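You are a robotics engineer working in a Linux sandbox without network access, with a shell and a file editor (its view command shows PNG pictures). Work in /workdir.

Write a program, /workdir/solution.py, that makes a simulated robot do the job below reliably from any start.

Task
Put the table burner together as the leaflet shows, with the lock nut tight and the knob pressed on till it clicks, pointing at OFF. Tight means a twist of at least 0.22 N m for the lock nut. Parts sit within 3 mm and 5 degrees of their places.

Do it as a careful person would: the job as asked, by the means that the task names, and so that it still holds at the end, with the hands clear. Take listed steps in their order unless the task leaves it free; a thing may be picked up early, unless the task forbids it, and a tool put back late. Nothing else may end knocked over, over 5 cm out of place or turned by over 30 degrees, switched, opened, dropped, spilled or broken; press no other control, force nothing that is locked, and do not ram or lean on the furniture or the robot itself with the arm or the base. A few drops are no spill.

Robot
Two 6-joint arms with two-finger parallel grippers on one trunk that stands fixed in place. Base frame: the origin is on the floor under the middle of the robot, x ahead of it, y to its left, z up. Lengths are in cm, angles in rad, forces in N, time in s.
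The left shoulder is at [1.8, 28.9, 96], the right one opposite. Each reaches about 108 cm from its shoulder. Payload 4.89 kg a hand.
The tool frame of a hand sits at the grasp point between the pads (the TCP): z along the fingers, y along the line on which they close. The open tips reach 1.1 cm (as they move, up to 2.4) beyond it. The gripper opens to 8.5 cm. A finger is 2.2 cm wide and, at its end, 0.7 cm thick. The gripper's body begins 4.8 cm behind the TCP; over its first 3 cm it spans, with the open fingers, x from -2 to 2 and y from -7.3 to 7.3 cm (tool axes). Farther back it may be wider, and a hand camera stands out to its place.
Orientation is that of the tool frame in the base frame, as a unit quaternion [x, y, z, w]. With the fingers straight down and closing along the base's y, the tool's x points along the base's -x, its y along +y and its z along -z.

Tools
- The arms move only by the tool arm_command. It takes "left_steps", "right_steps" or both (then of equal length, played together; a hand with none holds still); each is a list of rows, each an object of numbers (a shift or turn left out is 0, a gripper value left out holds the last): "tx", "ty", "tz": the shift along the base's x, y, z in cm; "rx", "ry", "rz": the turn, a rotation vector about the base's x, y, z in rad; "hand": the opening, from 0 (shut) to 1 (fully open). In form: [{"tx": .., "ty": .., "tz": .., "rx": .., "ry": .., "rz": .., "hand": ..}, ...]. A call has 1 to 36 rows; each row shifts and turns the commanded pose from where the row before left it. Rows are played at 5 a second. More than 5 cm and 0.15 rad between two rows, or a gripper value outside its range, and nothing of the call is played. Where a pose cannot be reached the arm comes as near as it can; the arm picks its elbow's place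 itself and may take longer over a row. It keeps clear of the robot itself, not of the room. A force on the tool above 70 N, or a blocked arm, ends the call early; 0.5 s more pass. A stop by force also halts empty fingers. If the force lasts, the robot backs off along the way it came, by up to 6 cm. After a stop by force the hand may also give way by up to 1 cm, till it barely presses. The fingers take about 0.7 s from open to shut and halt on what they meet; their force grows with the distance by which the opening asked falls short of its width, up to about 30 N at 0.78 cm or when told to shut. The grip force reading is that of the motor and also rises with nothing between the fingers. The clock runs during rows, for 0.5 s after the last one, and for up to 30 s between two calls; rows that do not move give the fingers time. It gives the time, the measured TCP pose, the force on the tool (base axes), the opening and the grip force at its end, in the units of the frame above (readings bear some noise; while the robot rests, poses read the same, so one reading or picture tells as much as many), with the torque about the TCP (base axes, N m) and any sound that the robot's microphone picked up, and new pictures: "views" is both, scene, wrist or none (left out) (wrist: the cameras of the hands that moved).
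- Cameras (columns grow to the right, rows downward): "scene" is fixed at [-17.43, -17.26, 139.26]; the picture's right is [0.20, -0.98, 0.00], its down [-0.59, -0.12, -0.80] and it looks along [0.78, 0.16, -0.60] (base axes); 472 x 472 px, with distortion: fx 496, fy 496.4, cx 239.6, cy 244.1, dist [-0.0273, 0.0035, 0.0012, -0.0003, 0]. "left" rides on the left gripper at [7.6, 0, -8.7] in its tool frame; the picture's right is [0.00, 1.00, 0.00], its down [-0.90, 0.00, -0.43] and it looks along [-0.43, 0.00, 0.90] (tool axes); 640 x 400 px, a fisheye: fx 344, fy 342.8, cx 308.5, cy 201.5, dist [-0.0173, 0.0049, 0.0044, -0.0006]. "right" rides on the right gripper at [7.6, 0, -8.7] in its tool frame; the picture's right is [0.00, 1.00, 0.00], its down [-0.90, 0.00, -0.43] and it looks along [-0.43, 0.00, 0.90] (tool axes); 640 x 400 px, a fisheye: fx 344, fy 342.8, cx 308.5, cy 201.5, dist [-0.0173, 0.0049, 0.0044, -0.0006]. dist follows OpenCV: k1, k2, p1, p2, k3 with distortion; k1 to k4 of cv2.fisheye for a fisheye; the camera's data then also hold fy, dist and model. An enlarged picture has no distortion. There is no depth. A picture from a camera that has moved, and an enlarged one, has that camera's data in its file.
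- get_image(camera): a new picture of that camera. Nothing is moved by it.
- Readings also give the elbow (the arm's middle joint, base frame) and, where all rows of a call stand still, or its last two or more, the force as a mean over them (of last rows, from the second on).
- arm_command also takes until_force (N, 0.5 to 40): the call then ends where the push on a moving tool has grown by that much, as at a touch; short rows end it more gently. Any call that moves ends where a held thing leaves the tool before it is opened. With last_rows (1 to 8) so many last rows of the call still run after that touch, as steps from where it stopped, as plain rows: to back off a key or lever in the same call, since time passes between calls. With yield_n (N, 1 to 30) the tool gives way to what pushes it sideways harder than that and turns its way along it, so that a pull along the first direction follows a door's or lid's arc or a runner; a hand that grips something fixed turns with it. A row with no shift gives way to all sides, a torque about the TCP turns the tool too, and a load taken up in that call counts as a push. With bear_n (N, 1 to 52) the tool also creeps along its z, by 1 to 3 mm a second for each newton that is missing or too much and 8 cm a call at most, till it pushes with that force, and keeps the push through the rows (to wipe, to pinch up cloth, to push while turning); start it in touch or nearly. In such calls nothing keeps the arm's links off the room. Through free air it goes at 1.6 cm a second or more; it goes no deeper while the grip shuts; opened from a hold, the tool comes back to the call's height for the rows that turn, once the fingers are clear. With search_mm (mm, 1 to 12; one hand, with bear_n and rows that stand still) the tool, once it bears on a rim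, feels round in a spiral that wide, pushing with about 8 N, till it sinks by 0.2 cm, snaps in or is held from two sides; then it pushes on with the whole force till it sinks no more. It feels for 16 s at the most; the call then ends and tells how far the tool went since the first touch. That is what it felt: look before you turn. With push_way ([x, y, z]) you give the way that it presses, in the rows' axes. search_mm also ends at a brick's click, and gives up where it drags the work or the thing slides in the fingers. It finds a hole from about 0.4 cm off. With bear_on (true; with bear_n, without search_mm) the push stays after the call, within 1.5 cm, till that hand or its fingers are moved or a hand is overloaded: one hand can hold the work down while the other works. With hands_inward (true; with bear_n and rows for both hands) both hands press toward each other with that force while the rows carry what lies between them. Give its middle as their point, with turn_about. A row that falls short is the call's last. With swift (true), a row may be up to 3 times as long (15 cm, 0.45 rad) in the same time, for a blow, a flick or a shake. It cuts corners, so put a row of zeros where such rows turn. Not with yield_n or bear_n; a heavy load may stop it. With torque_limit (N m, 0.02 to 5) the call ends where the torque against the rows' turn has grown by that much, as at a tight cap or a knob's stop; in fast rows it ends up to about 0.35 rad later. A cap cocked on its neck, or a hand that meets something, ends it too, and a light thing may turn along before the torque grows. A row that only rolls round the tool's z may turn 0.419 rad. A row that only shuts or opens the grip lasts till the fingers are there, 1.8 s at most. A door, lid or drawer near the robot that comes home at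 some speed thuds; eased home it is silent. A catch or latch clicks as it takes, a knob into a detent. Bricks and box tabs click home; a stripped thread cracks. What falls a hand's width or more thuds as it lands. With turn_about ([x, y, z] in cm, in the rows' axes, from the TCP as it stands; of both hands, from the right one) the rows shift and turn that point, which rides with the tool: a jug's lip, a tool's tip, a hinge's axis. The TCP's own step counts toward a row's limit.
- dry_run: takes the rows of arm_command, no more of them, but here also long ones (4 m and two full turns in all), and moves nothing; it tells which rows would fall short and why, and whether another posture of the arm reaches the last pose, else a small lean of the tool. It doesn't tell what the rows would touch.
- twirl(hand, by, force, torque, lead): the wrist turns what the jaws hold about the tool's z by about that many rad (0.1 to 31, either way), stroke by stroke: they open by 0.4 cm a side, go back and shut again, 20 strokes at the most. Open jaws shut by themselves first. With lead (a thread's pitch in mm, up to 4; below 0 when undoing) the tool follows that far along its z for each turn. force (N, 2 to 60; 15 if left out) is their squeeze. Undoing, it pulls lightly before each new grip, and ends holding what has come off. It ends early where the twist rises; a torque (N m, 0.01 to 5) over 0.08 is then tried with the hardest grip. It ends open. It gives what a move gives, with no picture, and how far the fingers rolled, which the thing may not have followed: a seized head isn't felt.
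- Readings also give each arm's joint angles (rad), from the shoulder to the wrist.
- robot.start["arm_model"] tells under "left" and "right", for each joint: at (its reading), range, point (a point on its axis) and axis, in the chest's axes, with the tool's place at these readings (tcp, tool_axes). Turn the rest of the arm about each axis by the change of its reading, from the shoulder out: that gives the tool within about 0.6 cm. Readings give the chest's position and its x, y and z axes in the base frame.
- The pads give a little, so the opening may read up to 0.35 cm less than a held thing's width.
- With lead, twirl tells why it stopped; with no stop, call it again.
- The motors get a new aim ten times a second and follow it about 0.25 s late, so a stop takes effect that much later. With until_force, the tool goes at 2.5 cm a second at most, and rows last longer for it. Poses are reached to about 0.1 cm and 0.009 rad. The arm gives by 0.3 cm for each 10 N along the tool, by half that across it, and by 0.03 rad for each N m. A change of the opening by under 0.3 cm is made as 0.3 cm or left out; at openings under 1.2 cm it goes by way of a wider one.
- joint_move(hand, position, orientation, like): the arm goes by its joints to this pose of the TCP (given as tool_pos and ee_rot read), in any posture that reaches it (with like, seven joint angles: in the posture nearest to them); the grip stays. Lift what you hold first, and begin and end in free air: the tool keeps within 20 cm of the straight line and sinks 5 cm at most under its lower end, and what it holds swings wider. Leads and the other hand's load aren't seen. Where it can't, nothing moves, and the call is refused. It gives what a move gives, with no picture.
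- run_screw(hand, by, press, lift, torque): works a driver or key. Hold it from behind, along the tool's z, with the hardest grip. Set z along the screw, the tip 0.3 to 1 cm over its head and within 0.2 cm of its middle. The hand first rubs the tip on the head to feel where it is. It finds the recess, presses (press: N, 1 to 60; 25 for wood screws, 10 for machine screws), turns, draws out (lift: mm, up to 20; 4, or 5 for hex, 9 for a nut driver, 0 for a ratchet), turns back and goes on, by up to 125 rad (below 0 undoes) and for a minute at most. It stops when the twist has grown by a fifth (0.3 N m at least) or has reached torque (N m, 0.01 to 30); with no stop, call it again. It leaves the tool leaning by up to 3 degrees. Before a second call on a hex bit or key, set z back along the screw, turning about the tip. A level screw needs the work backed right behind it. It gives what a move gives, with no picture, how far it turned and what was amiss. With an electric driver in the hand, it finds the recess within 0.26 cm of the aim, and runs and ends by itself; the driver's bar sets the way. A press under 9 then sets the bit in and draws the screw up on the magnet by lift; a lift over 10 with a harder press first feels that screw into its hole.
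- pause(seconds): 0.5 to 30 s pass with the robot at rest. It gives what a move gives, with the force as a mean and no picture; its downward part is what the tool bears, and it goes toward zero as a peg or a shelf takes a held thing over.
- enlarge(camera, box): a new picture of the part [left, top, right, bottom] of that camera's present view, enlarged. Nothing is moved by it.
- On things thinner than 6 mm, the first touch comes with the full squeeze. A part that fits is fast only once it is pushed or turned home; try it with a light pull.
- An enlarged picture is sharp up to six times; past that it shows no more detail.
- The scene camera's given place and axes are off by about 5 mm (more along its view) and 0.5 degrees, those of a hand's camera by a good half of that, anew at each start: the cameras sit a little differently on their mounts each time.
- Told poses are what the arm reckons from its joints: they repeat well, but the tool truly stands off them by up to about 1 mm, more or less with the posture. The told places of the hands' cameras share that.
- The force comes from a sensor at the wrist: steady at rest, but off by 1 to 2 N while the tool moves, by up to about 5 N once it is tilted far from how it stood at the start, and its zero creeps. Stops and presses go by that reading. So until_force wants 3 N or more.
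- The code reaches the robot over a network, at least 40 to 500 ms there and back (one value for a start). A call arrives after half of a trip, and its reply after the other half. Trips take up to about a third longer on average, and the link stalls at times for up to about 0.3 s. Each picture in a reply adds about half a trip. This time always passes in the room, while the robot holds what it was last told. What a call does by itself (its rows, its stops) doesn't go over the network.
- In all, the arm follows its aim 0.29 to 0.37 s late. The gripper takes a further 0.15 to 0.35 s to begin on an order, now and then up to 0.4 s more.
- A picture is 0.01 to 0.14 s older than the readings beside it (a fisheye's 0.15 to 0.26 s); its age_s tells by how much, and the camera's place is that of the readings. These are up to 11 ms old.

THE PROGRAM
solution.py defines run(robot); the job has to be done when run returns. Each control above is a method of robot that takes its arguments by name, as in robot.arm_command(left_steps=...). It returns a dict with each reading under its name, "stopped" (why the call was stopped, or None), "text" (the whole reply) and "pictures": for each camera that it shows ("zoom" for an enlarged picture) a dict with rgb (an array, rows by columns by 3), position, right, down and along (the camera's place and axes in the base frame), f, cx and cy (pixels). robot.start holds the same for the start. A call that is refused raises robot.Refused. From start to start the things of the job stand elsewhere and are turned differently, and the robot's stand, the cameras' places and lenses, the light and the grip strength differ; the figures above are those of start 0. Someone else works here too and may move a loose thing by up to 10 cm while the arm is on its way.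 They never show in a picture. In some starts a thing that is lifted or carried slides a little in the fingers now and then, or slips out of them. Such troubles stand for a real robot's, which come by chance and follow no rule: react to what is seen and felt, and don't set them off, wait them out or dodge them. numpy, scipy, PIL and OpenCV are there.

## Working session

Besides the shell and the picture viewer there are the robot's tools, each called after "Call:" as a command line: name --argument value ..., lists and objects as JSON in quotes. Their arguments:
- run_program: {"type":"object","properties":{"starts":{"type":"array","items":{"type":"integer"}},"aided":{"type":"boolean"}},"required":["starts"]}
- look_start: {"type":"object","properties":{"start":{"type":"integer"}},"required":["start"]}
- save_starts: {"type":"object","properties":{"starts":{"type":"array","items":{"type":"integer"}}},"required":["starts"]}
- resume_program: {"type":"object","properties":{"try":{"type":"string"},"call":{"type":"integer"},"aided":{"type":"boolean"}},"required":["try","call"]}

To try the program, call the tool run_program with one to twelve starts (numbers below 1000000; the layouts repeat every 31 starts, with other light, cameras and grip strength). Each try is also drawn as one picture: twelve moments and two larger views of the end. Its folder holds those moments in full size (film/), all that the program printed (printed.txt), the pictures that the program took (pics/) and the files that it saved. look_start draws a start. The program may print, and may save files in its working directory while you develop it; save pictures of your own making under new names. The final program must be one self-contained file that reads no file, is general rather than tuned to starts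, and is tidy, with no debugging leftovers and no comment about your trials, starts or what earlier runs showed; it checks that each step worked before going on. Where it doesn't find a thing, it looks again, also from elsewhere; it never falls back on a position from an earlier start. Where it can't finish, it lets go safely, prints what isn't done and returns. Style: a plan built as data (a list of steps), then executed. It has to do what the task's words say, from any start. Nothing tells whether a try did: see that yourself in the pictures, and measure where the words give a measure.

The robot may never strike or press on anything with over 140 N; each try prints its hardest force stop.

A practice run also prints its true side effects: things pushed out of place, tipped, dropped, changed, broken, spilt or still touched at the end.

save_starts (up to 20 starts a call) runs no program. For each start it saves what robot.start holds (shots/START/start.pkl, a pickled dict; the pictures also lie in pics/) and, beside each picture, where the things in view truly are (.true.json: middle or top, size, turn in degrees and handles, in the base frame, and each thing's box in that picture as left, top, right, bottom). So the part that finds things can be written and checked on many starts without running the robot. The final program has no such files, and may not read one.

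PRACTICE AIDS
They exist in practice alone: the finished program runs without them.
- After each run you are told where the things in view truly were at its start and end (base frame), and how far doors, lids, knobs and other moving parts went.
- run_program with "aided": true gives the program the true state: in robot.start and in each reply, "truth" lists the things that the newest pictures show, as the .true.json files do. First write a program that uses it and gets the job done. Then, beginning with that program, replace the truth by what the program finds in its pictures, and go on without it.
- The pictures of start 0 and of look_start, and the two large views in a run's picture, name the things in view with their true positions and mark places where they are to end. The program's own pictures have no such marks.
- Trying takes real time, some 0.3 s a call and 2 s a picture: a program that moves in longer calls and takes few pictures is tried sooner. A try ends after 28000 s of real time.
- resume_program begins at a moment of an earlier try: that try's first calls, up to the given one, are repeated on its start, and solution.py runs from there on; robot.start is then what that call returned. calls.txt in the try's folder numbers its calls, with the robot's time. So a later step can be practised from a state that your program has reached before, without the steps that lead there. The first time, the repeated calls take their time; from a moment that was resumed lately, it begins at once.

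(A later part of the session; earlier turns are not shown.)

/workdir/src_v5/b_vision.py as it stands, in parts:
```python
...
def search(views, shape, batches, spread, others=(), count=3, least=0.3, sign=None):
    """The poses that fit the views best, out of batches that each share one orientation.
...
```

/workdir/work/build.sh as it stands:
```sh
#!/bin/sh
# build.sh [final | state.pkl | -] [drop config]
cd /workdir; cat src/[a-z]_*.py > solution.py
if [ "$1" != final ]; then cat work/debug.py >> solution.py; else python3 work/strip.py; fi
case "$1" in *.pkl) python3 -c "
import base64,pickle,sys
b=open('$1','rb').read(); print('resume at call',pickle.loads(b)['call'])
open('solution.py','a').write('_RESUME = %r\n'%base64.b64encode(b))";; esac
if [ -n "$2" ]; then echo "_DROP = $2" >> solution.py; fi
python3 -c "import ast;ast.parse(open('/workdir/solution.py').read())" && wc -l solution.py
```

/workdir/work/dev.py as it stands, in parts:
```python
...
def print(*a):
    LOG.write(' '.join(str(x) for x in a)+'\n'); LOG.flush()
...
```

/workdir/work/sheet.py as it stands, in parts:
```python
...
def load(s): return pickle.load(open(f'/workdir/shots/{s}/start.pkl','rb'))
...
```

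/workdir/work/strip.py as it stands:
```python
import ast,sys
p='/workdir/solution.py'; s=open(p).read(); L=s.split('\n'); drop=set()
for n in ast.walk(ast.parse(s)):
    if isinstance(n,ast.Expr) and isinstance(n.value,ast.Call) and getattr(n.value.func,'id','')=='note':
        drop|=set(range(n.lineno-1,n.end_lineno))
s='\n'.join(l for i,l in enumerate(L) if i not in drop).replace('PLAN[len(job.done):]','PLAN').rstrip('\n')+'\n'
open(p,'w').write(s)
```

```bash
cd /workdir; grep -n "search_mm" -B3 -A1 runs/028_start1015/log.txt | cut -c1-420 | head -30; python3 - <<'E'
import glob,re,numpy as np
np.set_printoptions(precision=2,suppress=True,linewidth=200)
res={}
for d in sorted(glob.glob('runs/028_*')):
    L=open(d+'/log.txt').read().split('\n'); step=None; prev=None
    for l in L:
        m=re.search(r'==== STEP (\d+)',l)
        if m: step=int(m.group(1))
        m=re.search(r'arm_command.*?\[([-\d. ,]+)\] F',l)
        if m:
            p=np.array([float(x) for x in re.split(r'[ ,]+',m.group(1).split('[')[-1].strip())])
            if 'search_mm' in l: res.setdefault(step,[]).append(p-prev)
            prev=p
for k,v in sorted(res.items()): print(k,len(v)); print(np.array(v))
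E
```

```text
283-[224 551s]     arm_command 3 {'until_force': 5.0}  [49.89, 4.49, 89.36] F [-0.3, -0.6, -2.3] M [0.08, -0.05, 0.04] w 1.21 27.90 
284-[225 552s]     arm_command 9 {'until_force': 5.0}  [49.98, 4.43, 88.82] F [0.7, -0.8, -2.4] M [-0.03, 0.04, 0.01] w 1.21 27.90 stopped in row 4 (right hand): the force on the tool changed by as much as was asked; the commanded pose now lies on the row's line, as far along as the tool got
285-[225 552s] gap 1.52
286:[226 570s]     arm_command 2 {'bear_n': 10, 'search_mm': 4, 'push_way': [0, 0, -1]}  [49.97, 4.36, 87.14] F [0.7, -2.9, 6.1] M [-0.17, -0.04, 0.01] w 1.21 27.70 the right tool went since the first touch: [0.07, -0.05, -0.08]
287-[226 570s] gap after search -0.16
--
335-[267 644s]     arm_command 3 {'until_force': 5.0}  [64.48, 3.07, 89.45] F [0.5, -0.2, -1.7] M [0.04, 0.04, 0.0] w 1.21 28.20 
336-[268 645s]     arm_command 10 {'until_force': 5.0}  [64.42, 3.09, 88.95] F [0.5, -0.3, -1.7] M [0.06, 0.04, 0.0] w 1.21 27.80 stopped in row 4 (right hand): the force on the tool changed by as much as was asked; the commanded pose now lies on the row's line, as far along as the tool got
337-[268 645s] gap 1.62
338:[269 652s]     arm_command 2 {'bear_n': 10, 'search_mm': 4, 'push_way': [0, 0, -1]}  [64.25, 2.73, 87.26] F [2.1, 0.6, -2.7] M [-0.07, 0.14, 0.03] w 1.21 27.40 the right tool went since the first touch: [-0.2, -0.35, 0.0] | stopped in row 2 (right hand): it sank and bears again, or is held from two sides; the commanded pose is now the measured one
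339-[269 652s] gap after search -0.07
--
362-[289 688s]     arm_command 3 {'until_force': 5.0}  [63.06, -11.39, 89.31] F [0.2, 0.0, -2.1] M [0.02, 0.01, 0.02] w 1.21 28.10 
363-[290 689s]     arm_command 9 {'until_force': 5.0}  [63.08, -11.41, 88.79] F [0.0, 0.2, -2.5] M [0.04, 0.03, 0.02] w 1.21 27.70 stopped in row 4 (right hand): the force on the tool changed by as much as was asked; the commanded pose now lies on the row's line, as far along as the tool got
364-[290 689s] gap 1.57
365:[291 696s]     arm_command 2 {'bear_n': 10, 'search_mm': 4, 'push_way': [0, 0, -1]}  [62.85, -11.49, 87.22] F [0.1, 0.5, -1.9] M [-0.08, -0.02, 0.03] w 1.21 27.80 the right tool went since the first touch: [-0.25, -0.09, 0.05] | stopped in row 2 (right hand): it sank and bears again, or is held from two sides; the commanded pose is now the measured one
366-[291 696s] gap after search 0.00
7 6
[[ 0.06  0.04 -0.76]
 [ 0.06  0.05 -0.92]
 [-0.07 -0.01 -0.86]
 [-0.08  0.13 -0.81]
 [-0.07 -0.05 -0.88]
 [-0.04 -0.08 -0.84]]
8 6
[[ 0.12  0.   -1.71]
 [-0.01 -0.07 -1.68]
 [ 0.17 -0.21 -1.73]
 [ 0.   -0.06 -1.66]
 [-0.06 -0.22 -1.54]
 [ 0.08 -0.11 -1.67]]
9 3
[[ 0.13  0.15 -1.72]
 [ 0.09  0.23 -0.67]
 [ 0.27  0.25 -1.61]]
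10 5
[[-0.08 -0.08 -1.75]
 [-0.17 -0.36 -1.69]
 [-0.24 -0.02 -1.59]
 [-0.06 -0.08 -1.75]
 [-0.23 -0.19 -1.65]]
11 3
[[ 0.13  0.21 -1.69]
 [-0.23 -0.08 -1.57]
 [-0.2  -0.19 -1.6 ]]
```

```bash
cd /workdir; python3 - <<'E'
import glob,pickle,numpy as np
for d in sorted(glob.glob('runs/028_*')):
    f=sorted(glob.glob(d+'/dbg/view*.pkl'))
    seen={}
    for g in f[-30:]:
        for t in pickle.load(open(g,'rb'))['truth'] or []:
            if t['name']=='pan support' and t['centre'][0]<70 and t['centre'][2]<84: seen[round(t['yaw']/90-0.5)]=t['tilt']
            elif t['name']!='pan support': seen[t['name'][:12]]=t['tilt']
    print(d[-4:],seen)
E
```

```text
1012 {'burner body': 0, 'drip dish': 0, 'burner base': 0, 'small flame ': 0, 'small enamel': 0, 'large flame ': 0, 'enamel ring': 0, 'lock nut': 0, 'gas knob': 0, 'drying block': 0, 'leaflet': 0, 'hummus pot': 0, 'spinach pizz': 0, 1: 3, -2: 3, 0: 3, 'tomato pizza': 0, -1: 2}
1013 {'burner body': 0, 'drip dish': 0, 'burner base': 0, 'small flame ': 0, 'small enamel': 0, 'large flame ': 0, 'enamel ring': 0, 'lock nut': 0, 'gas knob': 0, 'drying block': 0, 'leaflet': 0, 'hummus pot': 0, 'spinach pizz': 0, 1: 3, -2: 1, 0: 3, 'tomato pizza': 0, -1: 3}
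1014 {'burner body': 0, 'drip dish': 0, 'burner base': 0, 'small flame ': 0, 'small enamel': 0, 'large flame ': 0, 'enamel ring': 0, 'lock nut': 0, 'gas knob': 0, 'drying block': 0, 'leaflet': 0, 'spinach pizz': 0, 'hummus pot': 0, 1: 3, 'tomato pizza': 0, -2: 3, 0: 3, -1: 3}
1015 {'burner body': 0, 'drip dish': 0, 'burner base': 0, 'small flame ': 0, 'small enamel': 0, 'large flame ': 0, 'enamel ring': 0, 'lock nut': 0, 'gas knob': 0, 'drying block': 0, 'leaflet': 0, 'hummus pot': 0, 'spinach pizz': 0, 1: 3, -2: 3, 0: 3, 'tomato pizza': 0, -1: 3}
1016 {'burner body': 0, 'drip dish': 0, 'burner base': 0, 'small flame ': 0, 'small enamel': 0, 'large flame ': 0, 'enamel ring': 0, 'lock nut': 0, 'gas knob': 0, 'leaflet': 0, 'drying block': 0, 'hummus pot': 0, 'spinach pizz': 0, 'tomato pizza': 0, 1: 3, -2: 3, 0: 3, -1: 3}
1017 {'burner body': 0, 'drip dish': 0, 'burner base': 0, 'small flame ': 0, 'small enamel': 0, 'large flame ': 0, 'enamel ring': 0, 'lock nut': 0, 'gas knob': 0, 'drying block': 0, 'leaflet': 0, 'spinach pizz': 0, 'hummus pot': 0, 1: 3, -2: 3, 'tomato pizza': 0, 0: 3, -1: 3}
1018 {'burner body': 0, 'drip dish': 0, 'burner base': 0, 'small flame ': 0, 'small enamel': 0, 'large flame ': 0, 'enamel ring': 0, 'lock nut': 0, 'gas knob': 0, 'drying block': 0, 'leaflet': 0, 'hummus pot': 0, 'spinach pizz': 0, 1: 3, -2: 3, 0: 3, 'tomato pizza': 0, -1: 3}
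1019 {'burner body': 0, 'drip dish': 0, 'burner base': 0, 'small flame ': 0, 'small enamel': 0, 'large flame ': 0, 'enamel ring': 0, 'lock nut': 0, 'gas knob': 0, 'leaflet': 99, 'drying block': 0, 'hummus pot': 0, -2: 3, 1: 3, 'spinach pizz': 0, 0: 3, 'tomato pizza': 0, -1: 3}
1020 {'burner body': 0, 'drip dish': 0, 'burner base': 0, 'small flame ': 0, 'small enamel': 0, 'large flame ': 0, 'enamel ring': 0, 'lock nut': 0, 'gas knob': 0, 'drying block': 0, 'leaflet': 0, 'hummus pot': 0, 'spinach pizz': 0, 1: 3, -2: 3, 0: 1, 'tomato pizza': 0, -1: 3}
1021 {'burner body': 0, 1: 3, 'drip dish': 0, 'burner base': 0, 'small flame ': 0, 'small enamel': 0, 'large flame ': 0, 'enamel ring': 0, 'lock nut': 0, 'gas knob': 0, 'drying block': 0, 'hummus pot': 0, 'spinach pizz': 0, 'leaflet': 0, -2: 3, 0: 2, 'tomato pizza': 0, -1: 3}
1023 {'burner body': 0, 'drip dish': 0, 'burner base': 0, 'small flame ': 0, 'small enamel': 0, 'large flame ': 0, 'enamel ring': 0, 'lock nut': 0, 'gas knob': 0, 'drying block': 0, 'leaflet': 0, 'hummus pot': 0, 'spinach pizz': 0, 1: 3, -2: 3, 0: 3, 'tomato pizza': 0, -1: 3}
1024 {'burner body': 0, 'drip dish': 0, 'burner base': 0, 'small flame ': 0, 'small enamel': 0, 'large flame ': 0, 'enamel ring': 0, 'lock nut': 0, 'gas knob': 0, 'drying block': 0, 'leaflet': 0, 'spinach pizz': 0, 'tomato pizza': 0, 1: 3, -2: 3, 'hummus pot': 0, 0: 3, -1: 3}
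```

```bash
cd /workdir; work/build.sh - "dict(steps=range(12),p=0.4,ps=0.5,times=1,span=(0.1,1.0))"
```

```text
1727 solution.py
```

Call:
run_program --starts '[1025,1026,1027,1028,1029,1030]' --aided true

```text
start 1025: the program ran to its end; ended at 1087 s after 417 calls; force stops 0; side effects: none; picture: runs/029_start1025/film.png
truly, at the start (base frame, cm): burner body middle [56.7, -7.5, 78.8], turned -1.0 degrees; pan support middle [91.5, -18.3, 78.1], turned -170.0 degrees; pan support middle [90.8, -13.9, 78.1], turned -170.0 degrees; pan support middle [90.1, -9.6, 78.1], turned -170.0 degrees; pan support middle [89.4, -5.3, 78.1], turned -170.0 degrees; drip dish middle [34.3, 3.6, 74.7], turned 6.0 degrees; burner base middle [28.8, -14.9, 75.0], turned -9.0 degrees; small flame crown middle [72.4, -22.3, 75.0], turned -11.0 degrees; small enamel disc middle [79.3, -22.2, 74.7], turned -18.0 degrees; large flame crown middle [77.2, 3.9, 75.0], turned -1.0 degrees; enamel ring middle [76.7, -10.6, 74.7], turned 1.0 degrees; lock nut middle [39.9, -11.3, 74.6], turned 3.0 degrees; gas knob middle [40.3, -16.5, 75.1], turned 2.0 degrees; leaflet middle [61.1, 24.4, 87.3], turned 0.0 degrees
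truly, at the end (base frame, cm): burner body middle [56.7, -7.5, 78.8], turned -1.0 degrees; pan support middle [62.3, -12.0, 83.7], turned -46.0 degrees; pan support middle [62.5, -0.7, 83.6], turned 44.0 degrees; pan support middle [51.0, -11.7, 83.6], turned -136.0 degrees; pan support middle [51.2, -0.4, 83.6], turned 134.0 degrees; drip dish middle [56.8, -6.2, 80.7], turned 17.0 degrees; burner base middle [56.7, -6.2, 81.8], turned 13.0 degrees; small flame crown middle [56.8, -6.3, 83.5], turned -10.0 degrees; small enamel disc middle [56.8, -6.3, 84.6], turned -14.0 degrees; large flame crown middle [56.8, -6.2, 83.1], turned 0.0 degrees; enamel ring middle [56.8, -6.2, 84.3], turned 0.0 degrees; lock nut middle [56.8, -6.2, 81.9], turned 12.0 degrees; gas knob middle [56.5, -19.0, 81.4], turned -3.0 degrees; leaflet middle [61.1, 24.4, 87.3], turned 0.0 degrees
The drip dish: dropped for a test
The burner base: dropped for a test
The lock nut: it is not where it was
The pan support: dropped for a test
The pan support: dropped for a test

start 1026: the program ran to its end; ended at 844 s after 348 calls; force stops 0; side effects: none; picture: runs/029_start1026/film.png
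truly, at the start (base frame, cm): burner body middle [56.9, -3.7, 78.8], turned 4.0 degrees; pan support middle [91.3, -8.8, 78.1], turned -178.0 degrees; pan support middle [91.2, -4.4, 78.1], turned -178.0 degrees; pan support middle [91.1, 0.0, 78.1], turned -178.0 degrees; pan support middle [91.0, 4.4, 78.1], turned -178.0 degrees; drip dish middle [31.7, 3.8, 74.7], turned -2.0 degrees; burner base middle [31.0, -14.4, 75.0], turned 2.0 degrees; small flame crown middle [66.1, -23.5, 75.0], turned 1.0 degrees; small enamel disc middle [83.6, -19.8, 74.7], turned 20.0 degrees; large flame crown middle [78.2, 4.9, 75.0], turned 8.0 degrees; enamel ring middle [77.3, -9.2, 74.7], turned 0.0 degrees; lock nut middle [41.1, -10.8, 74.6], turned -6.0 degrees; gas knob middle [51.1, -23.4, 75.1], turned -8.0 degrees; leaflet middle [49.2, 24.8, 87.3], turned 0.0 degrees
truly, at the end (base frame, cm): burner body middle [56.9, -3.7, 78.8], turned 4.0 degrees; pan support middle [91.3, -8.8, 78.1], turned -178.0 degrees; pan support middle [91.2, -4.4, 78.1], turned -178.0 degrees; pan support middle [91.1, 0.0, 78.1], turned -178.0 degrees; pan support middle [91.0, 4.4, 78.1], turned -178.0 degrees; drip dish middle [56.9, -2.5, 80.7], turned -4.0 degrees; burner base middle [56.8, -2.4, 81.8], turned 3.0 degrees; small flame crown middle [56.8, -2.5, 83.5], turned 113.0 degrees; small enamel disc middle [35.2, -11.0, 74.7], turned 89.0 degrees; large flame crown middle [78.2, 4.9, 75.0], turned 8.0 degrees; enamel ring middle [77.3, -9.2, 74.7], turned 0.0 degrees; lock nut middle [56.8, -2.5, 81.9], turned -30.0 degrees; gas knob middle [51.1, -23.4, 75.1], turned -8.0 degrees; leaflet middle [49.2, 24.8, 87.3], turned 0.0 degrees
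The drip dish: a move was stopped in row 7 (right hand): the held thing left the tool; the commanded pose is now the measured one
The drip dish: dropped for a test
The lock nut: dropped for a test
The small flame crown: dropped for a test
The small enamel disc: dropped for a test
The small enamel disc: a move was stopped in row 9 (right hand): the held thing left the tool; the commanded pose is now the measured one
Stopped, as the small enamel disc is not to be seen. Not done: small enamel disc, large flame crown, enamel ring, gas knob, pan support, pan support, pan support, pan support.

start 1027: the program ran to its end; ended at 823 s after 323 calls; force stops 0; side effects: none; picture: runs/029_start1027/film.png
truly, at the start (base frame, cm): burner body middle [56.5, -8.3, 78.8], turned -5.0 degrees; pan support middle [90.5, -8.5, 78.1], turned -175.0 degrees; pan support middle [90.2, -4.1, 78.1], turned -175.0 degrees; pan support middle [89.8, 0.3, 78.1], turned -175.0 degrees; pan support middle [89.4, 4.7, 78.1], turned -175.0 degrees; drip dish middle [30.8, 1.6, 74.7], turned -4.0 degrees; burner base middle [29.1, -17.0, 75.0], turned 14.0 degrees; small flame crown middle [73.7, -22.3, 75.0], turned 14.0 degrees; small enamel disc middle [83.2, -21.9, 74.7], turned 9.0 degrees; large flame crown middle [76.6, 4.4, 75.0], turned -3.0 degrees; enamel ring middle [77.2, -10.5, 74.7], turned 1.0 degrees; lock nut middle [39.9, -11.5, 74.6], turned -6.0 degrees; gas knob middle [40.4, -18.8, 75.1], turned 1.0 degrees; leaflet middle [62.1, 27.4, 87.3], turned -6.0 degrees
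truly, at the end (base frame, cm): burner body middle [56.5, -8.3, 78.8], turned -5.0 degrees; pan support middle [61.8, -13.2, 83.6], turned -50.0 degrees; pan support middle [90.9, -4.3, 77.0], turned -117.0 degrees; pan support middle [50.6, -12.3, 83.6], turned -140.0 degrees; pan support middle [51.5, -1.0, 83.6], turned 130.0 degrees; drip dish middle [56.7, -7.1, 80.7], turned -6.0 degrees; burner base middle [56.7, -7.1, 81.8], turned 15.0 degrees; small flame crown middle [56.6, -7.1, 83.5], turned 15.0 degrees; small enamel disc middle [56.6, -7.2, 84.6], turned 11.0 degrees; large flame crown middle [56.7, -7.1, 83.1], turned -3.0 degrees; enamel ring middle [56.7, -7.1, 84.3], turned 0.0 degrees; lock nut middle [56.6, -7.1, 81.9], turned -24.0 degrees; gas knob middle [55.5, -19.9, 81.4], turned -6.0 degrees; leaflet middle [62.1, 27.4, 87.3], turned -6.0 degrees
The pan support: dropped for a test

start 1028: the program ran to its end; ended at 1386 s after 542 calls; force stops 0; side effects: none; picture: runs/029_start1028/film.png
truly, at the start (base frame, cm): burner body middle [57.7, -6.2, 78.8], turned 2.0 degrees; pan support middle [93.0, -13.3, 78.1], turned -177.0 degrees; pan support middle [92.8, -9.0, 78.1], turned -177.0 degrees; pan support middle [92.6, -4.6, 78.1], turned -177.0 degrees; pan support middle [92.4, -0.2, 78.1], turned -177.0 degrees; drip dish middle [30.5, 6.5, 74.7], turned 2.0 degrees; burner base middle [28.4, -15.8, 75.0], turned -6.0 degrees; small flame crown middle [73.3, -21.1, 75.0], turned -5.0 degrees; small enamel disc middle [79.3, -20.7, 74.7], turned 8.0 degrees; large flame crown middle [79.2, 4.0, 75.0], turned -2.0 degrees; enamel ring middle [77.3, -9.2, 74.7], turned 0.0 degrees; lock nut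 middle [40.5, -12.8, 74.6], turned 4.0 degrees; gas knob middle [38.4, -21.5, 75.1], turned 5.0 degrees; leaflet middle [61.3, 26.5, 87.3], turned 0.0 degrees
truly, at the end (base frame, cm): burner body middle [57.7, -6.2, 78.8], turned 2.0 degrees; pan support middle [63.5, -10.4, 83.6], turned -43.0 degrees; pan support middle [63.1, 0.9, 83.6], turned 47.0 degrees; pan support middle [52.2, -10.8, 83.7], turned -133.0 degrees; pan support middle [51.8, 0.4, 83.6], turned 137.0 degrees; drip dish middle [57.7, -5.0, 80.7], turned 9.0 degrees; burner base middle [57.7, -4.9, 81.8], turned -5.0 degrees; small flame crown middle [57.7, -5.0, 83.5], turned 75.0 degrees; small enamel disc middle [57.7, -5.1, 84.6], turned -2.0 degrees; large flame crown middle [57.7, -5.0, 83.1], turned 163.0 degrees; enamel ring middle [57.7, -5.0, 84.3], turned -2.0 degrees; lock nut middle [57.7, -5.0, 81.9], turned -9.0 degrees; gas knob middle [58.1, -17.8, 81.4], turned 2.0 degrees; leaflet middle [61.3, 26.5, 87.3], turned 0.0 degrees
The drip dish: dropped for a test
The small flame crown: dropped for a test
The small flame crown: the fingers did not close on it as they should
The large flame crown: dropped for a test
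The pan support: dropped for a test
The pan support: dropped for a test
The pan support: a move was stopped in row 11 (right hand): the held thing left the tool; the commanded pose is now the measured one

start 1029: the program ran to its end; ended at 1912 s after 890 calls; force stops 0; side effects: gr knob on the floor; picture: runs/029_start1029/film.png
truly, at the start (base frame, cm): burner body middle [55.5, -4.5, 78.8], turned -1.0 degrees; pan support middle [89.9, -10.4, 78.1], turned 173.0 degrees; pan support middle [90.4, -6.1, 78.1], turned 173.0 degrees; pan support middle [91.0, -1.7, 78.1], turned 173.0 degrees; pan support middle [91.5, 2.7, 78.1], turned 173.0 degrees; drip dish middle [32.3, 3.6, 74.7], turned -12.0 degrees; burner base middle [28.0, -18.1, 75.0], turned -5.0 degrees; small flame crown middle [71.3, -20.9, 75.0], turned -19.0 degrees; small enamel disc middle [80.6, -22.0, 74.7], turned 20.0 degrees; large flame crown middle [75.5, 5.7, 75.0], turned -1.0 degrees; enamel ring middle [76.3, -9.9, 74.7], turned -7.0 degrees; lock nut middle [39.6, -14.2, 74.6], turned -6.0 degrees; gas knob middle [39.1, -23.3, 75.1], turned -4.0 degrees; leaflet middle [56.8, 25.8, 87.3], turned -4.0 degrees
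truly, at the end (base frame, cm): burner body middle [55.5, -4.5, 78.8], turned -1.0 degrees; pan support middle [69.5, -4.7, 75.0], turned -83.0 degrees; pan support middle [84.3, -5.4, 76.9], turned -145.0 degrees; pan support middle [89.5, -0.9, 76.0], turned 155.0 degrees; pan support middle [50.0, 2.5, 83.6], turned 134.0 degrees; drip dish middle [55.6, -3.2, 80.7], turned -10.0 degrees; burner base middle [55.6, -3.2, 81.8], turned -5.0 degrees; small flame crown middle [55.5, -3.3, 83.5], turned 15.0 degrees; small enamel disc middle [55.5, -3.4, 84.6], turned 18.0 degrees; large flame crown middle [55.6, -3.2, 83.1], turned -1.0 degrees; enamel ring middle [55.6, -3.2, 84.3], turned 9.0 degrees; lock nut middle [55.5, -3.3, 81.9], turned -21.0 degrees; gas knob middle [53.9, -95.6, 1.1], turned 76.0 degrees; leaflet middle [56.8, 25.8, 87.3], turned -4.0 degrees
The drip dish: dropped for a test
The small flame crown: dropped for a test
The small enamel disc: dropped for a test
The enamel ring: dropped for a test
The gas knob: dropped for a test
The pan support: a move was stopped in row 7 (right hand): the held thing left the tool; the commanded pose is now the measured one
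The pan support: the fingers did not close on it as they should
The pan support: the fingers did not close on it as they should
The pan support: the fingers did not close on it as they should
The pan support: the fingers did not close on it as they should
The pan support: it is not where it was
The pan support: the fingers did not close on it as they should
The pan support: it is not where it was
The pan support: the fingers did not close on it as they should
The pan support: the fingers did not close on it as they should
The pan support: the fingers did not close on it as they should
The pan support: the fingers did not close on it as they should
The pan support: dropped for a test
The pan support: the fingers did not close on it as they should
The pan support: the fingers did not close on it as they should
The pan support: the fingers did not close on it as they should
The pan support: the fingers did not close on it as they should
The pan support: it is not where it was
The pan support: the fingers did not close on it as they should
The pan support: the fingers did not close on it as they should
The pan support: the fingers did not close on it as they should
The pan support: the fingers did not close on it as they should
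The pan support: it is not where it was
The pan support: it is not where it was
The pan support: dropped for a test
The pan support: the fingers did not close on it as they should
The pan support: the fingers did not close on it as they should
The pan support: the fingers did not close on it as they should
The pan support: the fingers did not close on it as they should
The pan support: the fingers did not close on it as they should
The pan support: it is not where it was
The pan support: it is not where it was
The pan support: it is not where it was
The pan support: it is not where it was
The pan support: it is not where it was
The pan support: it is not where it was

start 1030: the program ran to its end; ended at 1152 s after 470 calls; force stops 0; side effects: none; picture: runs/029_start1030/film.png
truly, at the start (base frame, cm): burner body middle [55.4, -6.2, 78.8], turned 1.0 degrees; pan support middle [89.9, -6.3, 78.1], turned 174.0 degrees; pan support middle [90.3, -1.9, 78.1], turned 174.0 degrees; pan support middle [90.8, 2.5, 78.1], turned 174.0 degrees; pan support middle [91.2, 6.9, 78.1], turned 174.0 degrees; drip dish middle [31.1, 2.0, 74.7], turned 8.0 degrees; burner base middle [29.7, -17.5, 75.0], turned 19.0 degrees; small flame crown middle [71.7, -18.0, 75.0], turned 20.0 degrees; small enamel disc middle [85.3, -20.5, 74.7], turned -31.0 degrees; large flame crown middle [75.7, 6.0, 75.0], turned 0.0 degrees; enamel ring middle [76.6, -7.4, 74.7], turned -3.0 degrees; lock nut middle [40.3, -14.4, 74.6], turned -3.0 degrees; gas knob middle [40.2, -20.7, 75.1], turned 3.0 degrees; leaflet middle [58.0, 26.4, 87.3], turned 1.0 degrees
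truly, at the end (base frame, cm): burner body middle [55.4, -6.2, 78.8], turned 1.0 degrees; pan support middle [61.2, -10.5, 83.7], turned -44.0 degrees; pan support middle [61.0, 0.8, 83.6], turned 46.0 degrees; pan support middle [49.8, -10.6, 83.6], turned -134.0 degrees; pan support middle [49.7, 0.7, 83.6], turned 136.0 degrees; drip dish middle [55.4, -4.9, 80.7], turned 8.0 degrees; burner base middle [55.4, -4.9, 81.8], turned 20.0 degrees; small flame crown middle [55.4, -5.0, 83.5], turned 15.0 degrees; small enamel disc middle [55.4, -5.0, 84.6], turned -79.0 degrees; large flame crown middle [55.4, -4.9, 83.1], turned 36.0 degrees; enamel ring middle [55.5, -4.9, 84.3], turned -7.0 degrees; lock nut middle [55.4, -4.9, 81.9], turned -13.0 degrees; gas knob middle [55.5, -17.7, 81.4], turned 0.0 degrees; leaflet middle [58.0, 26.4, 87.3], turned 1.0 degrees
The drip dish: dropped for a test
The burner base: dropped for a test
The small flame crown: dropped for a test
The small enamel disc: dropped for a test
The small enamel disc: a move was stopped in row 5 (right hand): the held thing left the tool; the commanded pose is now the measured one
The large flame crown: dropped for a test
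The enamel ring: a move was stopped in row 6 (right hand): the held thing left the tool; the commanded pose is now the measured one
The pan support: dropped for a test
```

```bash
cd /workdir; work/build.sh final; cat work/sh.sh; grep -v "arm_command" runs/029_start1026/log.txt | tail -42 | cut -c1-330
```

```text
1581 solution.py
#!/bin/sh
# sh.sh run from to : brief log
awk -F'[][ ]' -v a=$2 -v b=$3 '$2>=a && $2<=b' /workdir/runs/$1/log.txt | grep -v "${4:-arm_command\|twirl\|track body}" | sed 's/np.float64//g; s/np.True_/T/g; s/np.False_/F/g' | cut -c1-${5:-260}
[310 778s] track small enamel disc at [64.42 20.85 74.06] lean 0.0 head 0.0 change [1.01 0.52 0.03 0.   0.   0.  ] match 0.60 colour 0.72 0.5s ('TRUE', [35.2, -11.0, 74.7], [74.0, 75.5], 89.0, 180)
[311 778s] track small enamel disc at [64.46 20.81 74.04] lean 0.0 head 0.0 change [-1.    0.17  0.05  0.    0.    0.  ] match 0.62 colour 0.67 0.4s ('TRUE', [35.2, -11.0, 74.7], [74.0, 75.5], 89.0, 180)
[312 778s] track small enamel disc at [64.43 20.83 74.09] lean 0.0 head 0.0 change [-0.86  1.22  0.08  0.    0.    0.  ] match 0.62 colour 0.67 0.4s ('TRUE', [35.2, -11.0, 74.7], [74.0, 75.5], 89.0, 180)
[313 778s] track small enamel disc at [64.2  17.47 74.02] lean 0.0 head 0.0 change [ 0.19  0.12 -0.    0.    0.    0.  ] match 0.32 colour 0.72 0.5s ('TRUE', [35.2, -11.0, 74.7], [74.0, 75.5], 89.0, 180)
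[313 778s] search gas knob [([64.6, 22.0, 75.2], 0, 0.73), ([64.1, 21.8, 75.2], 0, 0.72), ([65.4, 16.8, 75.2], 0, 0.67), ([63.2, 16.9, 75.2], 0, 0.64), ([64.6, 18.8, 75.2], 0, 0.63)] 0.8s
[314 778s] track gas knob at [64.7  20.93 73.99] lean 0.0 head 0.0 change [ 0.09 -1.03 -0.05  0.    0.    0.  ] match 0.48 colour 0.72 0.5s ('TRUE', [51.1, -23.4, 75.1], [74.0, 76.3], -8.0, 0)
[315 778s] track gas knob at [64.21 20.84 74.02] lean 0.0 head 0.0 change [ 0.09 -0.98  0.    0.    0.    0.  ] match 0.48 colour 0.83 0.5s ('TRUE', [51.1, -23.4, 75.1], [74.0, 76.3], -8.0, 0)
[316 778s] track gas knob at [65.56 16.79 74.  ] lean 0.0 head 0.0 change [ 0.13 -0.02 -0.01  0.    0.    0.  ] match 0.33 colour 0.67 0.4s ('TRUE', [51.1, -23.4, 75.1], [74.0, 76.3], -8.0, 0)
[317 778s] track gas knob at [63.47 17.08 74.  ] lean 0.0 head 0.0 change [0.23 0.23 0.   0.   0.   0.  ] match 0.33 colour 0.72 0.6s ('TRUE', [51.1, -23.4, 75.1], [74.0, 76.3], -8.0, 0)
[318 778s] track gas knob at [64.45 19.99 74.11] lean 0.0 head 0.0 change [-0.13  1.23  0.08  0.    0.    0.  ] match 0.46 colour 0.89 0.5s ('TRUE', [51.1, -23.4, 75.1], [74.0, 76.3], -8.0, 0)
[319 778s] track gas knob at [64.23 20.81 74.07] lean 0.0 head 0.0 change [-0.37  0.29  0.04  0.    0.    0.  ] match 0.50 colour 0.83 0.5s ('TRUE', [51.1, -23.4, 75.1], [74.0, 76.3], -8.0, 0)
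[321 801s] search small enamel disc [([91.8, -8.7, 74.8], 0, 0.12), ([54.6, 4.5, 74.8], 0, 0.0), ([65.1, -5.7, 74.8], 0, 0.0), ([54.6, 5.7, 74.8], 0, 0.0), ([65.1, -6.9, 74.8], 0, 0.0)] 0.9s
[321 801s] search gas knob [([65.7, -28.5, 75.1], 0, 0.35), ([55.2, 3.9, 75.2], 0, 0.0), ([65.1, -6.6, 75.2], 0, 0.0), ([55.5, 5.1, 75.2], 0, 0.0), ([54.3, 4.8, 75.2], 0, 0.0)] 0.8s
[323 807s] search small enamel disc [([35.2, -11.1, 74.8], 0, 0.8), ([50.9, -23.1, 74.7], 0, 0.55), ([19.1, -14.8, 74.7], 0, 0.45), ([19.0, -12.8, 74.7], 0, 0.43), ([19.1, -10.6, 74.7], 0, 0.41)] 1.1s
[324 807s] track small enamel disc at [ 35.15 -10.89  73.79] lean 0.0 head 0.0 change [-0.05  0.23 -0.24  0.    0.    0.  ] match 0.48 colour 1.00 0.5s ('TRUE', [35.2, -11.0, 74.7], [74.0, 75.5], 89.0, 180)
[325 807s] track small enamel disc at [ 50.83 -23.    73.93] lean 0.0 head 0.0 change [-0.07  0.06 -0.06  0.    0.    0.  ] match 0.31 colour 0.78 0.5s ('TRUE', [35.2, -11.0, 74.7], [74.0, 75.5], 89.0, 180)
[326 807s] track small enamel disc at [ 18.32 -14.19  74.03] lean 0.0 head 0.0 change [-0.8   0.59  0.05  0.    0.    0.  ] match 0.39 colour 0.61 0.4s ('TRUE', [35.2, -11.0, 74.7], [74.0, 75.5], 89.0, 180)
[327 807s] track small enamel disc at [ 18.61 -12.74  74.01] lean 0.0 head 0.0 change [-0.42  0.11  0.02  0.    0.    0.  ] match 0.39 colour 0.67 0.5s ('TRUE', [35.2, -11.0, 74.7], [74.0, 75.5], 89.0, 180)
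[328 807s] track small enamel disc at [ 18.49 -10.22  74.07] lean 0.0 head 0.0 change [-0.58  0.33  0.07  0.    0.    0.  ] match 0.37 colour 0.61 0.4s ('TRUE', [35.2, -11.0, 74.7], [74.0, 75.5], 89.0, 180)
[329 807s] track small enamel disc at [18.28 -8.43 74.01] lean 0.0 head 0.0 change [-0.36  0.1   0.01  0.    0.    0.  ] match 0.37 colour 0.56 0.4s ('TRUE', [35.2, -11.0, 74.7], [74.0, 75.5], 89.0, 180)
[330 807s] track small enamel disc at [ 15.28 -17.5   74.03] lean 0.0 head 0.0 change [-0.   -0.03  0.    0.    0.    0.  ] match 0.16 colour 1.00 0.4s ('TRUE', [35.2, -11.0, 74.7], [74.0, 75.5], 89.0, 180)
[330 807s] search gas knob [([51.0, -23.4, 75.2], 0, 0.91), ([34.8, -11.0, 75.2], 0, 0.66), ([18.8, -18.2, 75.1], 0, 0.52), ([18.7, -9.7, 75.2], 0, 0.43), ([19.0, -8.2, 75.1], 0, 0.42)] 0.7s
[331 807s] track gas knob at [ 51.01 -23.3   74.  ] lean 0.0 head 0.0 change [-0.03  0.1  -0.01  0.    0.    0.  ] match 0.93 colour 1.00 0.6s ('TRUE', [51.1, -23.4, 75.1], [74.0, 76.3], -8.0, 0)
[333 821s] search small enamel disc [([35.4, -10.4, 74.8], 0, 0.77), ([65.7, 18.1, 74.8], 0, 0.72), ([64.2, 18.9, 74.8], 0, 0.7), ([65.5, 20.2, 74.8], 0, 0.67), ([65.3, 21.1, 74.7], 0, 0.63)] 0.8s
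[334 821s] track small enamel disc at [ 35.32 -10.61  73.8 ] lean 0.0 head 0.0 change [-0.09 -0.19 -0.22  0.    0.    0.  ] match 0.55 colour 1.00 0.5s ('TRUE', [35.2, -11.0, 74.7], [74.0, 75.5], 89.0, 180)
[335 821s] track small enamel disc at [65.7  18.02 73.97] lean 0.0 head 0.0 change [ 0.01 -0.07 -0.04  0.    0.    0.  ] match 0.36 colour 0.89 0.4s ('TRUE', [35.2, -11.0, 74.7], [74.0, 75.5], 89.0, 180)
[336 821s] track small enamel disc at [65.68 18.1  73.95] lean 0.0 head 0.0 change [ 1.45 -0.82 -0.05  0.    0.    0.  ] match 0.34 colour 0.78 0.4s ('TRUE', [35.2, -11.0, 74.7], [74.0, 75.5], 89.0, 180)
[337 821s] track small enamel disc at [65.46 21.14 74.11] lean 0.0 head 0.0 change [-0.    0.98  0.09  0.    0.    0.  ] match 0.42 colour 0.56 0.5s ('TRUE', [35.2, -11.0, 74.7], [74.0, 75.5], 89.0, 180)
[338 821s] track small enamel disc at [65.27 21.01 73.95] lean 0.0 head 0.0 change [-0.04 -0.07 -0.05  0.    0.    0.  ] match 0.40 colour 0.56 0.4s ('TRUE', [35.2, -11.0, 74.7], [74.0, 75.5], 89.0, 180)
[339 821s] track small enamel disc at [65.28 21.01 73.97] lean 0.0 head 0.0 change [-1.2  -0.31 -0.04  0.    0.    0.  ] match 0.42 colour 0.56 0.4s ('TRUE', [35.2, -11.0, 74.7], [74.0, 75.5], 89.0, 180)
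[341 830s] search small enamel disc [([56.1, 21.2, 74.8], 0, 0.74), ([36.5, 21.3, 74.8], 0, 0.71), ([43.9, 19.2, 74.8], 0, 0.63), ([50.7, -23.4, 74.7], 0, 0.59), ([54.9, 20.1, 74.7], 0, 0.57)] 1.0s
[342 830s] track small enamel disc at [56.35 21.09 74.04] lean 0.0 head 0.0 change [ 0.25 -0.13  0.03  0.    0.    0.  ] match 0.43 colour 0.67 0.5s ('TRUE', [35.2, -11.0, 74.7], [74.0, 75.5], 89.0, 180)
[343 830s] track small enamel disc at [36.43 22.02 74.03] lean 0.0 head 0.0 change [-0.09  0.69  0.02  0.    0.    0.  ] match 0.43 colour 0.89 0.4s ('TRUE', [35.2, -11.0, 74.7], [74.0, 75.5], 89.0, 180)
[344 830s] track small enamel disc at [44.23 18.77 73.96] lean 0.0 head 0.0 change [ 0.31 -0.38 -0.05  0.    0.    0.  ] match 0.38 colour 0.61 0.4s ('TRUE', [35.2, -11.0, 74.7], [74.0, 75.5], 89.0, 180)
[345 830s] track small enamel disc at [54.45 20.54 74.02] lean 0.0 head 0.0 change [-0.45  0.43  0.03  0.    0.    0.  ] match 0.38 colour 0.67 0.5s ('TRUE', [35.2, -11.0, 74.7], [74.0, 75.5], 89.0, 180)
[347 838s] track block at [88.6  -2.21 73.95] lean 0.0 head 1.2 change [-0.08 -0.02 -0.03  0.    0.    0.01] match 0.92 colour 0.87 0.5s ('TRUE', [89.8, -2.3, 75.2], [74.0, 76.4], 2.0, 0)
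[347 838s] track pan support at [88.42  4.43 74.42] lean 3.3 head 1.7 change [ 0.07  0.05 -0.02  0.41  0.27  0.48] match 0.87 colour 1.00 0.3s ('TRUE', [91.0, 4.4, 78.1], [74.3, 82.0], -178.0, 2)
[347 838s] track pan support at [88.4  -0.04 74.49] lean 2.8 head 2.0 change [-0.06 -0.02  0.03  0.54 -0.22  0.76] match 0.92 colour 1.00 0.3s ('TRUE', [91.1, 0.0, 78.1], [74.3, 82.0], -178.0, 2)
[347 838s] track pan support at [88.52 -4.46 74.5 ] lean 2.9 head 0.4 change [-0.03 -0.04  0.04 -0.71 -0.18 -0.85] match 0.86 colour 1.00 0.2s ('TRUE', [91.2, -4.4, 78.1], [74.3, 82.0], -178.0, 2)
[347 838s] track pan support at [88.7  -8.88 74.42] lean 3.1 head 0.6 change [ 0.06 -0.07 -0.03 -0.14  0.08 -0.61] match 0.88 colour 1.00 0.3s ('TRUE', [91.3, -8.8, 78.1], [74.3, 82.0], -178.0, 2)
[347 838s] FAILED the small enamel disc is not to be seen [('small enamel disc', [35.2, -11.0, 74.7], 180)]
[348 843s] END
```

```bash
cd /workdir; grep -v "arm_command" runs/029_start1027/log.txt | grep -A26 "DROP" | cut -c1-420
```

```text
[268 631s] DROP at share 0.14 [82.41 -3.32 86.11] w 0.00
[268 631s] TROUBLE dropped for a test
[271 637s] track body at [56.63 -7.11 79.89] lean 0.1 head -4.8 change [-0.05 -0.06  0.    0.    0.   -0.01] match 0.90 colour 1.00 0.6s ('TRUE', [56.5, -8.3, 78.8], [74.0, 83.6], -5.0, 0)
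[273 640s] search block [([19.8, -30.9, 75.1], 0, 0.31), ([19.8, -29.0, 75.1], 0, 0.25), ([20.7, -24.6, 75.1], 0, 0.24), ([20.7, -22.2, 75.1], 0, 0.24), ([20.3, -25.8, 75.1], 0, 0.2)] 0.9s
[275 644s] search block [([88.6, -2.0, 75.1], 0, 0.91), ([88.6, -2.0, 75.1], 0, 0.91), ([88.7, -3.5, 75.1], 0, 0.7), ([88.2, 2.2, 75.1], 0, 0.67), ([88.8, -4.9, 75.1], 0, 0.62)] 0.9s
[276 644s] track block at [87.6  -2.02 73.87] lean 0.0 head 5.1 change [ 0.12  0.05 -0.    0.    0.    0.04] match 0.93 colour 0.87 0.5s ('TRUE', [88.6, -2.0, 75.2], [74.0, 76.4], 5.0, 0)
[278 648s] track block at [87.56 -2.13 73.85] lean 0.0 head 5.2 change [-0.05 -0.11 -0.02  0.    0.    0.03] match 0.91 colour 0.80 0.4s ('TRUE', [88.6, -2.0, 75.2], [74.0, 76.4], 5.0, 0)
[278 648s] track pan support at [86.38  4.27 74.2 ] lean 3.2 head 4.0 change [-0.49 -0.12 -0.17 -0.12  0.16 -1.19] match 0.34 colour 0.00 0.3s ('TRUE', [90.9, -4.3, 77.0], [76.4, 77.6], -117.0, 90)
[278 648s] track pan support at [87.27  0.02 74.35] lean 3.2 head 4.0 change [ 0.   -0.03  0.    0.87  0.05 -1.13] match 0.28 colour 0.00 0.3s ('TRUE', [90.9, -4.3, 77.0], [76.4, 77.6], -117.0, 90)
[278 648s] track pan support at [87.95 -4.53 74.44] lean 3.0 head 4.3 change [ 0.27 -0.23  0.1   0.65 -0.11 -0.92] match 0.44 colour 0.46 0.3s ('TRUE', [90.9, -4.3, 77.0], [76.4, 77.6], -117.0, 90)
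[278 648s] track pan support at [88.13 -8.76 74.28] lean 3.6 head 4.5 change [ 0.07 -0.05 -0.07 -0.17  0.62 -0.65] match 0.87 colour 1.00 0.2s ('TRUE', [90.6, -8.5, 78.1], [74.2, 82.0], -175.0, 4)
[280 653s] change at [91.09 -6.65 76.19]
[284 661s] search pan support [([90.9, -7.0, 77.4], 76, 0.54), ([90.9, -7.0, 77.5], 76, 0.52), ([86.0, -5.4, 79.1], 172, 0.39), ([89.9, -6.6, 79.5], 68, 0.38), ([92.7, -6.7, 78.7], 162, 0.37)] 19.7s
[284 661s] fallen [([91.0, -7.0, 77.2], 74, 0.52, np.True_, [0.8, 1.0]), ([91.0, -7.0, 77.2], 76, 0.55, np.True_, [0.8, 1.0]), ([86.0, -5.4, 79.1], 172, 0.47, np.True_, [0.2, 0.1]), ([89.9, -6.5, 79.6], 68, 0.4, np.True_, [0.3, 0.7]), ([92.5, -6.7, 78.9], 159, 0.45, np.True_, [0.5, 0.5])]
[284 661s] change at [85.09 -2.65 73.89]
[288 692s] search pan support [([90.2, -6.1, 78.8], 79, 0.41), ([90.6, -6.7, 76.9], 86, 0.38), ([89.9, -6.4, 80.2], 80, 0.37), ([88.4, -4.1, 76.8], 83, 0.37), ([90.5, -6.7, 77.6], 82, 0.37)] 16.5s
[288 692s] fallen [([90.5, -6.5, 78.2], 78, 0.43, np.True_, [0.6, 1.0]), ([90.8, -6.9, 76.4], 88, 0.44, np.False_, [0.9, 1.0]), ([90.3, -6.8, 79.7], 82, 0.44, np.True_, [0.4, 1.0]), ([88.5, -4.1, 76.7], 83, 0.35, np.False_, [0.6, 0.7]), ([90.6, -6.9, 78.1], 73, 0.41, np.True_, [0.7, 1.0])]
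[288 692s] change at [99.89 -1.45 73.89]
[292 719s] search pan support [([96.2, -3.6, 76.9], 51, 0.33), ([96.5, -4.7, 75.9], 89, 0.32), ([97.0, -4.3, 75.2], 84, 0.32), ([96.4, -5.1, 76.1], 97, 0.31), ([95.1, -6.0, 76.3], 134, 0.3)] 9.3s
[292 719s] fallen [([96.4, -3.7, 76.9], 49, 0.43, np.True_, [0.3, 0.4]), ([96.5, -4.7, 75.9], 89, 0.39, np.True_, [0.7, 0.5]), ([96.7, -4.5, 74.7], 94, 0.43, np.True_, [0.3, 0.5]), ([96.6, -5.2, 76.3], 92, 0.44, np.True_, [0.6, 0.6]), ([95.5, -5.9, 76.3], 134, 0.32, np.False_, [0.6, 0.3])]
[292 719s] change at [ 84.69 -10.25  73.89]
[296 739s] search pan support [([91.2, -6.9, 78.1], 96, 0.42), ([88.4, -6.8, 80.9], 85, 0.42), ([90.8, -6.9, 78.4], 74, 0.41), ([89.8, -6.8, 79.5], 70, 0.37), ([90.9, -5.8, 77.7], 78, 0.37)] 13.1s
[296 739s] fallen [([91.4, -6.9, 77.8], 97, 0.46, np.False_, [1.0, 0.5]), ([88.3, -6.8, 81.3], 85, 0.47, np.True_, [0.6, 0.0]), ([90.7, -6.9, 77.8], 69, 0.48, np.True_, [0.8, 0.8]), ([89.8, -6.9, 79.4], 71, 0.42, np.True_, [0.5, 0.5]), ([91.1, -6.5, 77.0], 69, 0.42, np.True_, [0.5, 0.0])]
[296 739s] change at [83.54 -3.96 73.89]
[300 763s] search pan support [([89.6, -5.2, 78.1], 62, 0.39), ([86.6, -6.3, 77.0], 84, 0.39), ([88.5, -5.2, 77.0], 80, 0.38), ([86.8, -5.1, 78.6], 90, 0.36), ([88.5, -4.0, 80.2], 91, 0.31)] 14.4s
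[300 763s] fallen [([89.8, -5.3, 77.8], 61, 0.36, np.True_, [0.6, 0.5]), ([86.6, -6.3, 77.1], 83, 0.49, np.False_, [0.8, 0.0]), ([88.5, -5.2, 76.8], 85, 0.41, np.False_, [0.5, 0.5]), ([86.6, -5.1, 78.8], 88, 0.37, np.True_, [0.5, 0.5]), ([88.6, -4.1, 79.9], 91, 0.31, np.False_, [0.9, 0.4])]
[300 763s] FAILED the pan support is not to be seen [('pan support5', [89.4, 4.7, 81.1], 2), ('pan support-1', [51.5, -1.0, 83.6], 3), ('pan support-12', [50.6, -12.3, 83.6], 3)]
```

```bash
cd /workdir; grep -n "STEP\|TROUBLE\|FAILED\|FOUND" runs/029_start1029/log.txt | sed -n '18,50p' | cut -c1-200
```

```text
440:[344 806s] FAILED the gas knob is not to be seen [('gas knob', [53.9, -95.6, 1.1], 0)]
442:[345 810s] ==== STEP 8 pan support
469:[367 855s] ==== STEP 9 pan support
478:[375 871s] TROUBLE a move was stopped in row 7 (right hand): the held thing left the tool; the commanded pose is now the measured one
500:[391 902s] TROUBLE the fingers did not close on it as they should
522:[407 932s] TROUBLE the fingers did not close on it as they should
544:[423 961s] TROUBLE the fingers did not close on it as they should
566:[439 991s] TROUBLE the fingers did not close on it as they should
587:[453 1016s] TROUBLE it is not where it was
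609:[469 1048s] TROUBLE the fingers did not close on it as they should
627:[481 1071s] TROUBLE it is not where it was
649:[497 1103s] TROUBLE the fingers did not close on it as they should
671:[513 1135s] TROUBLE the fingers did not close on it as they should
693:[529 1166s] TROUBLE the fingers did not close on it as they should
715:[545 1200s] TROUBLE the fingers did not close on it as they should
717:[546 1202s] FAILED the pan support could not be put on [('pan support2', [50.0, 2.5, 83.6], 3), ('pan support-5', [89.1, -5.3, 78.1], 4), ('pan support-1', [89.6, -0.7, 75.9], 65)]
719:[547 1204s] ==== STEP 10 pan support
734:[558 1228s] TROUBLE dropped for a test
749:[568 1247s] FOUND [87.6  -0.88 79.17] lean 3 0.79 ('TRUE', [89.6, -0.7, 75.9], 65)
757:[574 1258s] TROUBLE the fingers did not close on it as they should
772:[584 1278s] FOUND [87.61 -0.91 79.18] lean 3 0.78 ('TRUE', [89.6, -0.7, 75.9], 65)
780:[590 1289s] TROUBLE the fingers did not close on it as they should
795:[600 1308s] FOUND [87.63 -0.87 79.15] lean 3 0.80 ('TRUE', [89.6, -0.7, 75.9], 65)
803:[606 1320s] TROUBLE the fingers did not close on it as they should
818:[616 1340s] FOUND [87.63 -0.87 79.16] lean 3 0.80 ('TRUE', [89.6, -0.7, 75.9], 65)
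826:[622 1352s] TROUBLE the fingers did not close on it as they should
841:[632 1370s] FOUND [87.84 -0.85 79.26] lean 3 0.76 ('TRUE', [89.6, -0.7, 75.9], 65)
845:[634 1377s] TROUBLE it is not where it was
860:[644 1396s] FOUND [87.64 -0.88 79.18] lean 3 0.82 ('TRUE', [89.6, -0.7, 75.9], 65)
868:[650 1409s] TROUBLE the fingers did not close on it as they should
883:[660 1428s] FOUND [87.6  -0.87 79.19] lean 3 0.81 ('TRUE', [89.6, -0.7, 75.9], 65)
891:[666 1440s] TROUBLE the fingers did not close on it as they should
906:[676 1459s] FOUND [87.63 -0.87 79.21] lean 3 0.79 ('TRUE', [89.6, -0.7, 75.9], 65)
```

```bash
cd /workdir; grep -n "STEP\|TROUBLE\|FAILED\|FOUND\|DROP\|change at\|fallen\|flip\|set down" runs/029_start1026/log.txt | tail -22 | sed 's/np.True_/T/g; s/np.False_/F/g' | cut -c1-300
```

```text
187:[144 268s] FOUND [42.7  -9.73 74.55] lean 0 0.87 ('TRUE', [42.7, -9.9, 74.6], 0)
221:[170 509s] ==== STEP 3 small flame crown
234:[181 530s] DROP at share 0.29 [ 61.4  -12.93  85.09] w 0.00
235:[181 530s] TROUBLE dropped for a test
245:[191 544s] change at [ 65.6  -19.97  74.01]
249:[195 553s] fallen [([65.4, -19.4, 75.9], 90, 0.94, T, [0.6, 0.8]), ([65.4, -19.4, 75.9], 90, 0.94, T, [0.6, 0.8]), ([65.3, -19.7, 76.3], 90, 0.56, T, [0.8, 0.8]), ([65.4, -19.4, 75.9], 90, 0.94, T, [0.6, 0.8]), ([65.6, -19.5, 75.4], 98, 0.51, T, [0.6, 0.8])]
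250:[195 553s] FOUND [ 65.39 -19.38  75.91] lean 90 0.94 ('TRUE', [65.4, -19.5, 75.9], 90)
260:[202 574s] set down [31.73  3.97 75.01] 0.00 45.09 60.00
266:[207 593s] FOUND [31.73  3.97 75.01] lean 0 0.00 ('TRUE', [31.7, 4.0, 75.0], 0)
290:[226 629s] ==== STEP 4 small enamel disc
304:[237 654s] DROP at share 0.98 [56.72 -2.48 88.43] w 0.00
305:[237 654s] TROUBLE dropped for a test
322:[252 678s] change at [59.6  -3.57 81.31]
326:[256 686s] fallen [([59.3, -3.9, 83.5], 89, 0.77, T, [0.7, 0.7]), ([60.4, -4.1, 83.3], 107, 0.49, T, [1.0, 0.9]), ([59.6, -4.0, 83.4], 104, 0.48, T, [0.6, 0.9]), ([60.2, -4.1, 83.3], 99, 0.46, T, [0.9, 0.9]), ([60.0, -4.2, 83.3], 71, 0.44, T, [0.8, 0.8])]
327:[256 686s] FOUND [59.3  -3.89 83.52] lean 89 0.77 ('TRUE', [59.4, -4.0, 83.4], 90)
338:[263 706s] set down [ 30.95 -14.27  76.11] 90.00 0.23 0.14
340:[264 711s] TROUBLE a move was stopped in row 9 (right hand): the held thing left the tool; the commanded pose is now the measured one
351:[275 726s] change at [ 82.8  -19.57  74.01]
355:[279 734s] fallen []
356:[279 734s] change at [42.82 -9.84 74.01]
360:[283 745s] fallen [([44.0, -7.5, 81.7], 54, 0.44, T, [0.0, 0.0]), ([44.1, -10.1, 81.9], 55, 0.37, T, [0.0, 0.0]), ([45.1, -10.5, 80.6], 62, 0.3, F, [0.0, 0.0]), ([45.0, -6.0, 75.0], 64, 0.47, F, [0.6, 1.0]), ([44.2, -10.1, 81.6], 126, 0.39, T, [0.0, 0.0])]
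439:[347 838s] FAILED the small enamel disc is not to be seen [('small enamel disc', [35.2, -11.0, 74.7], 180)]
```

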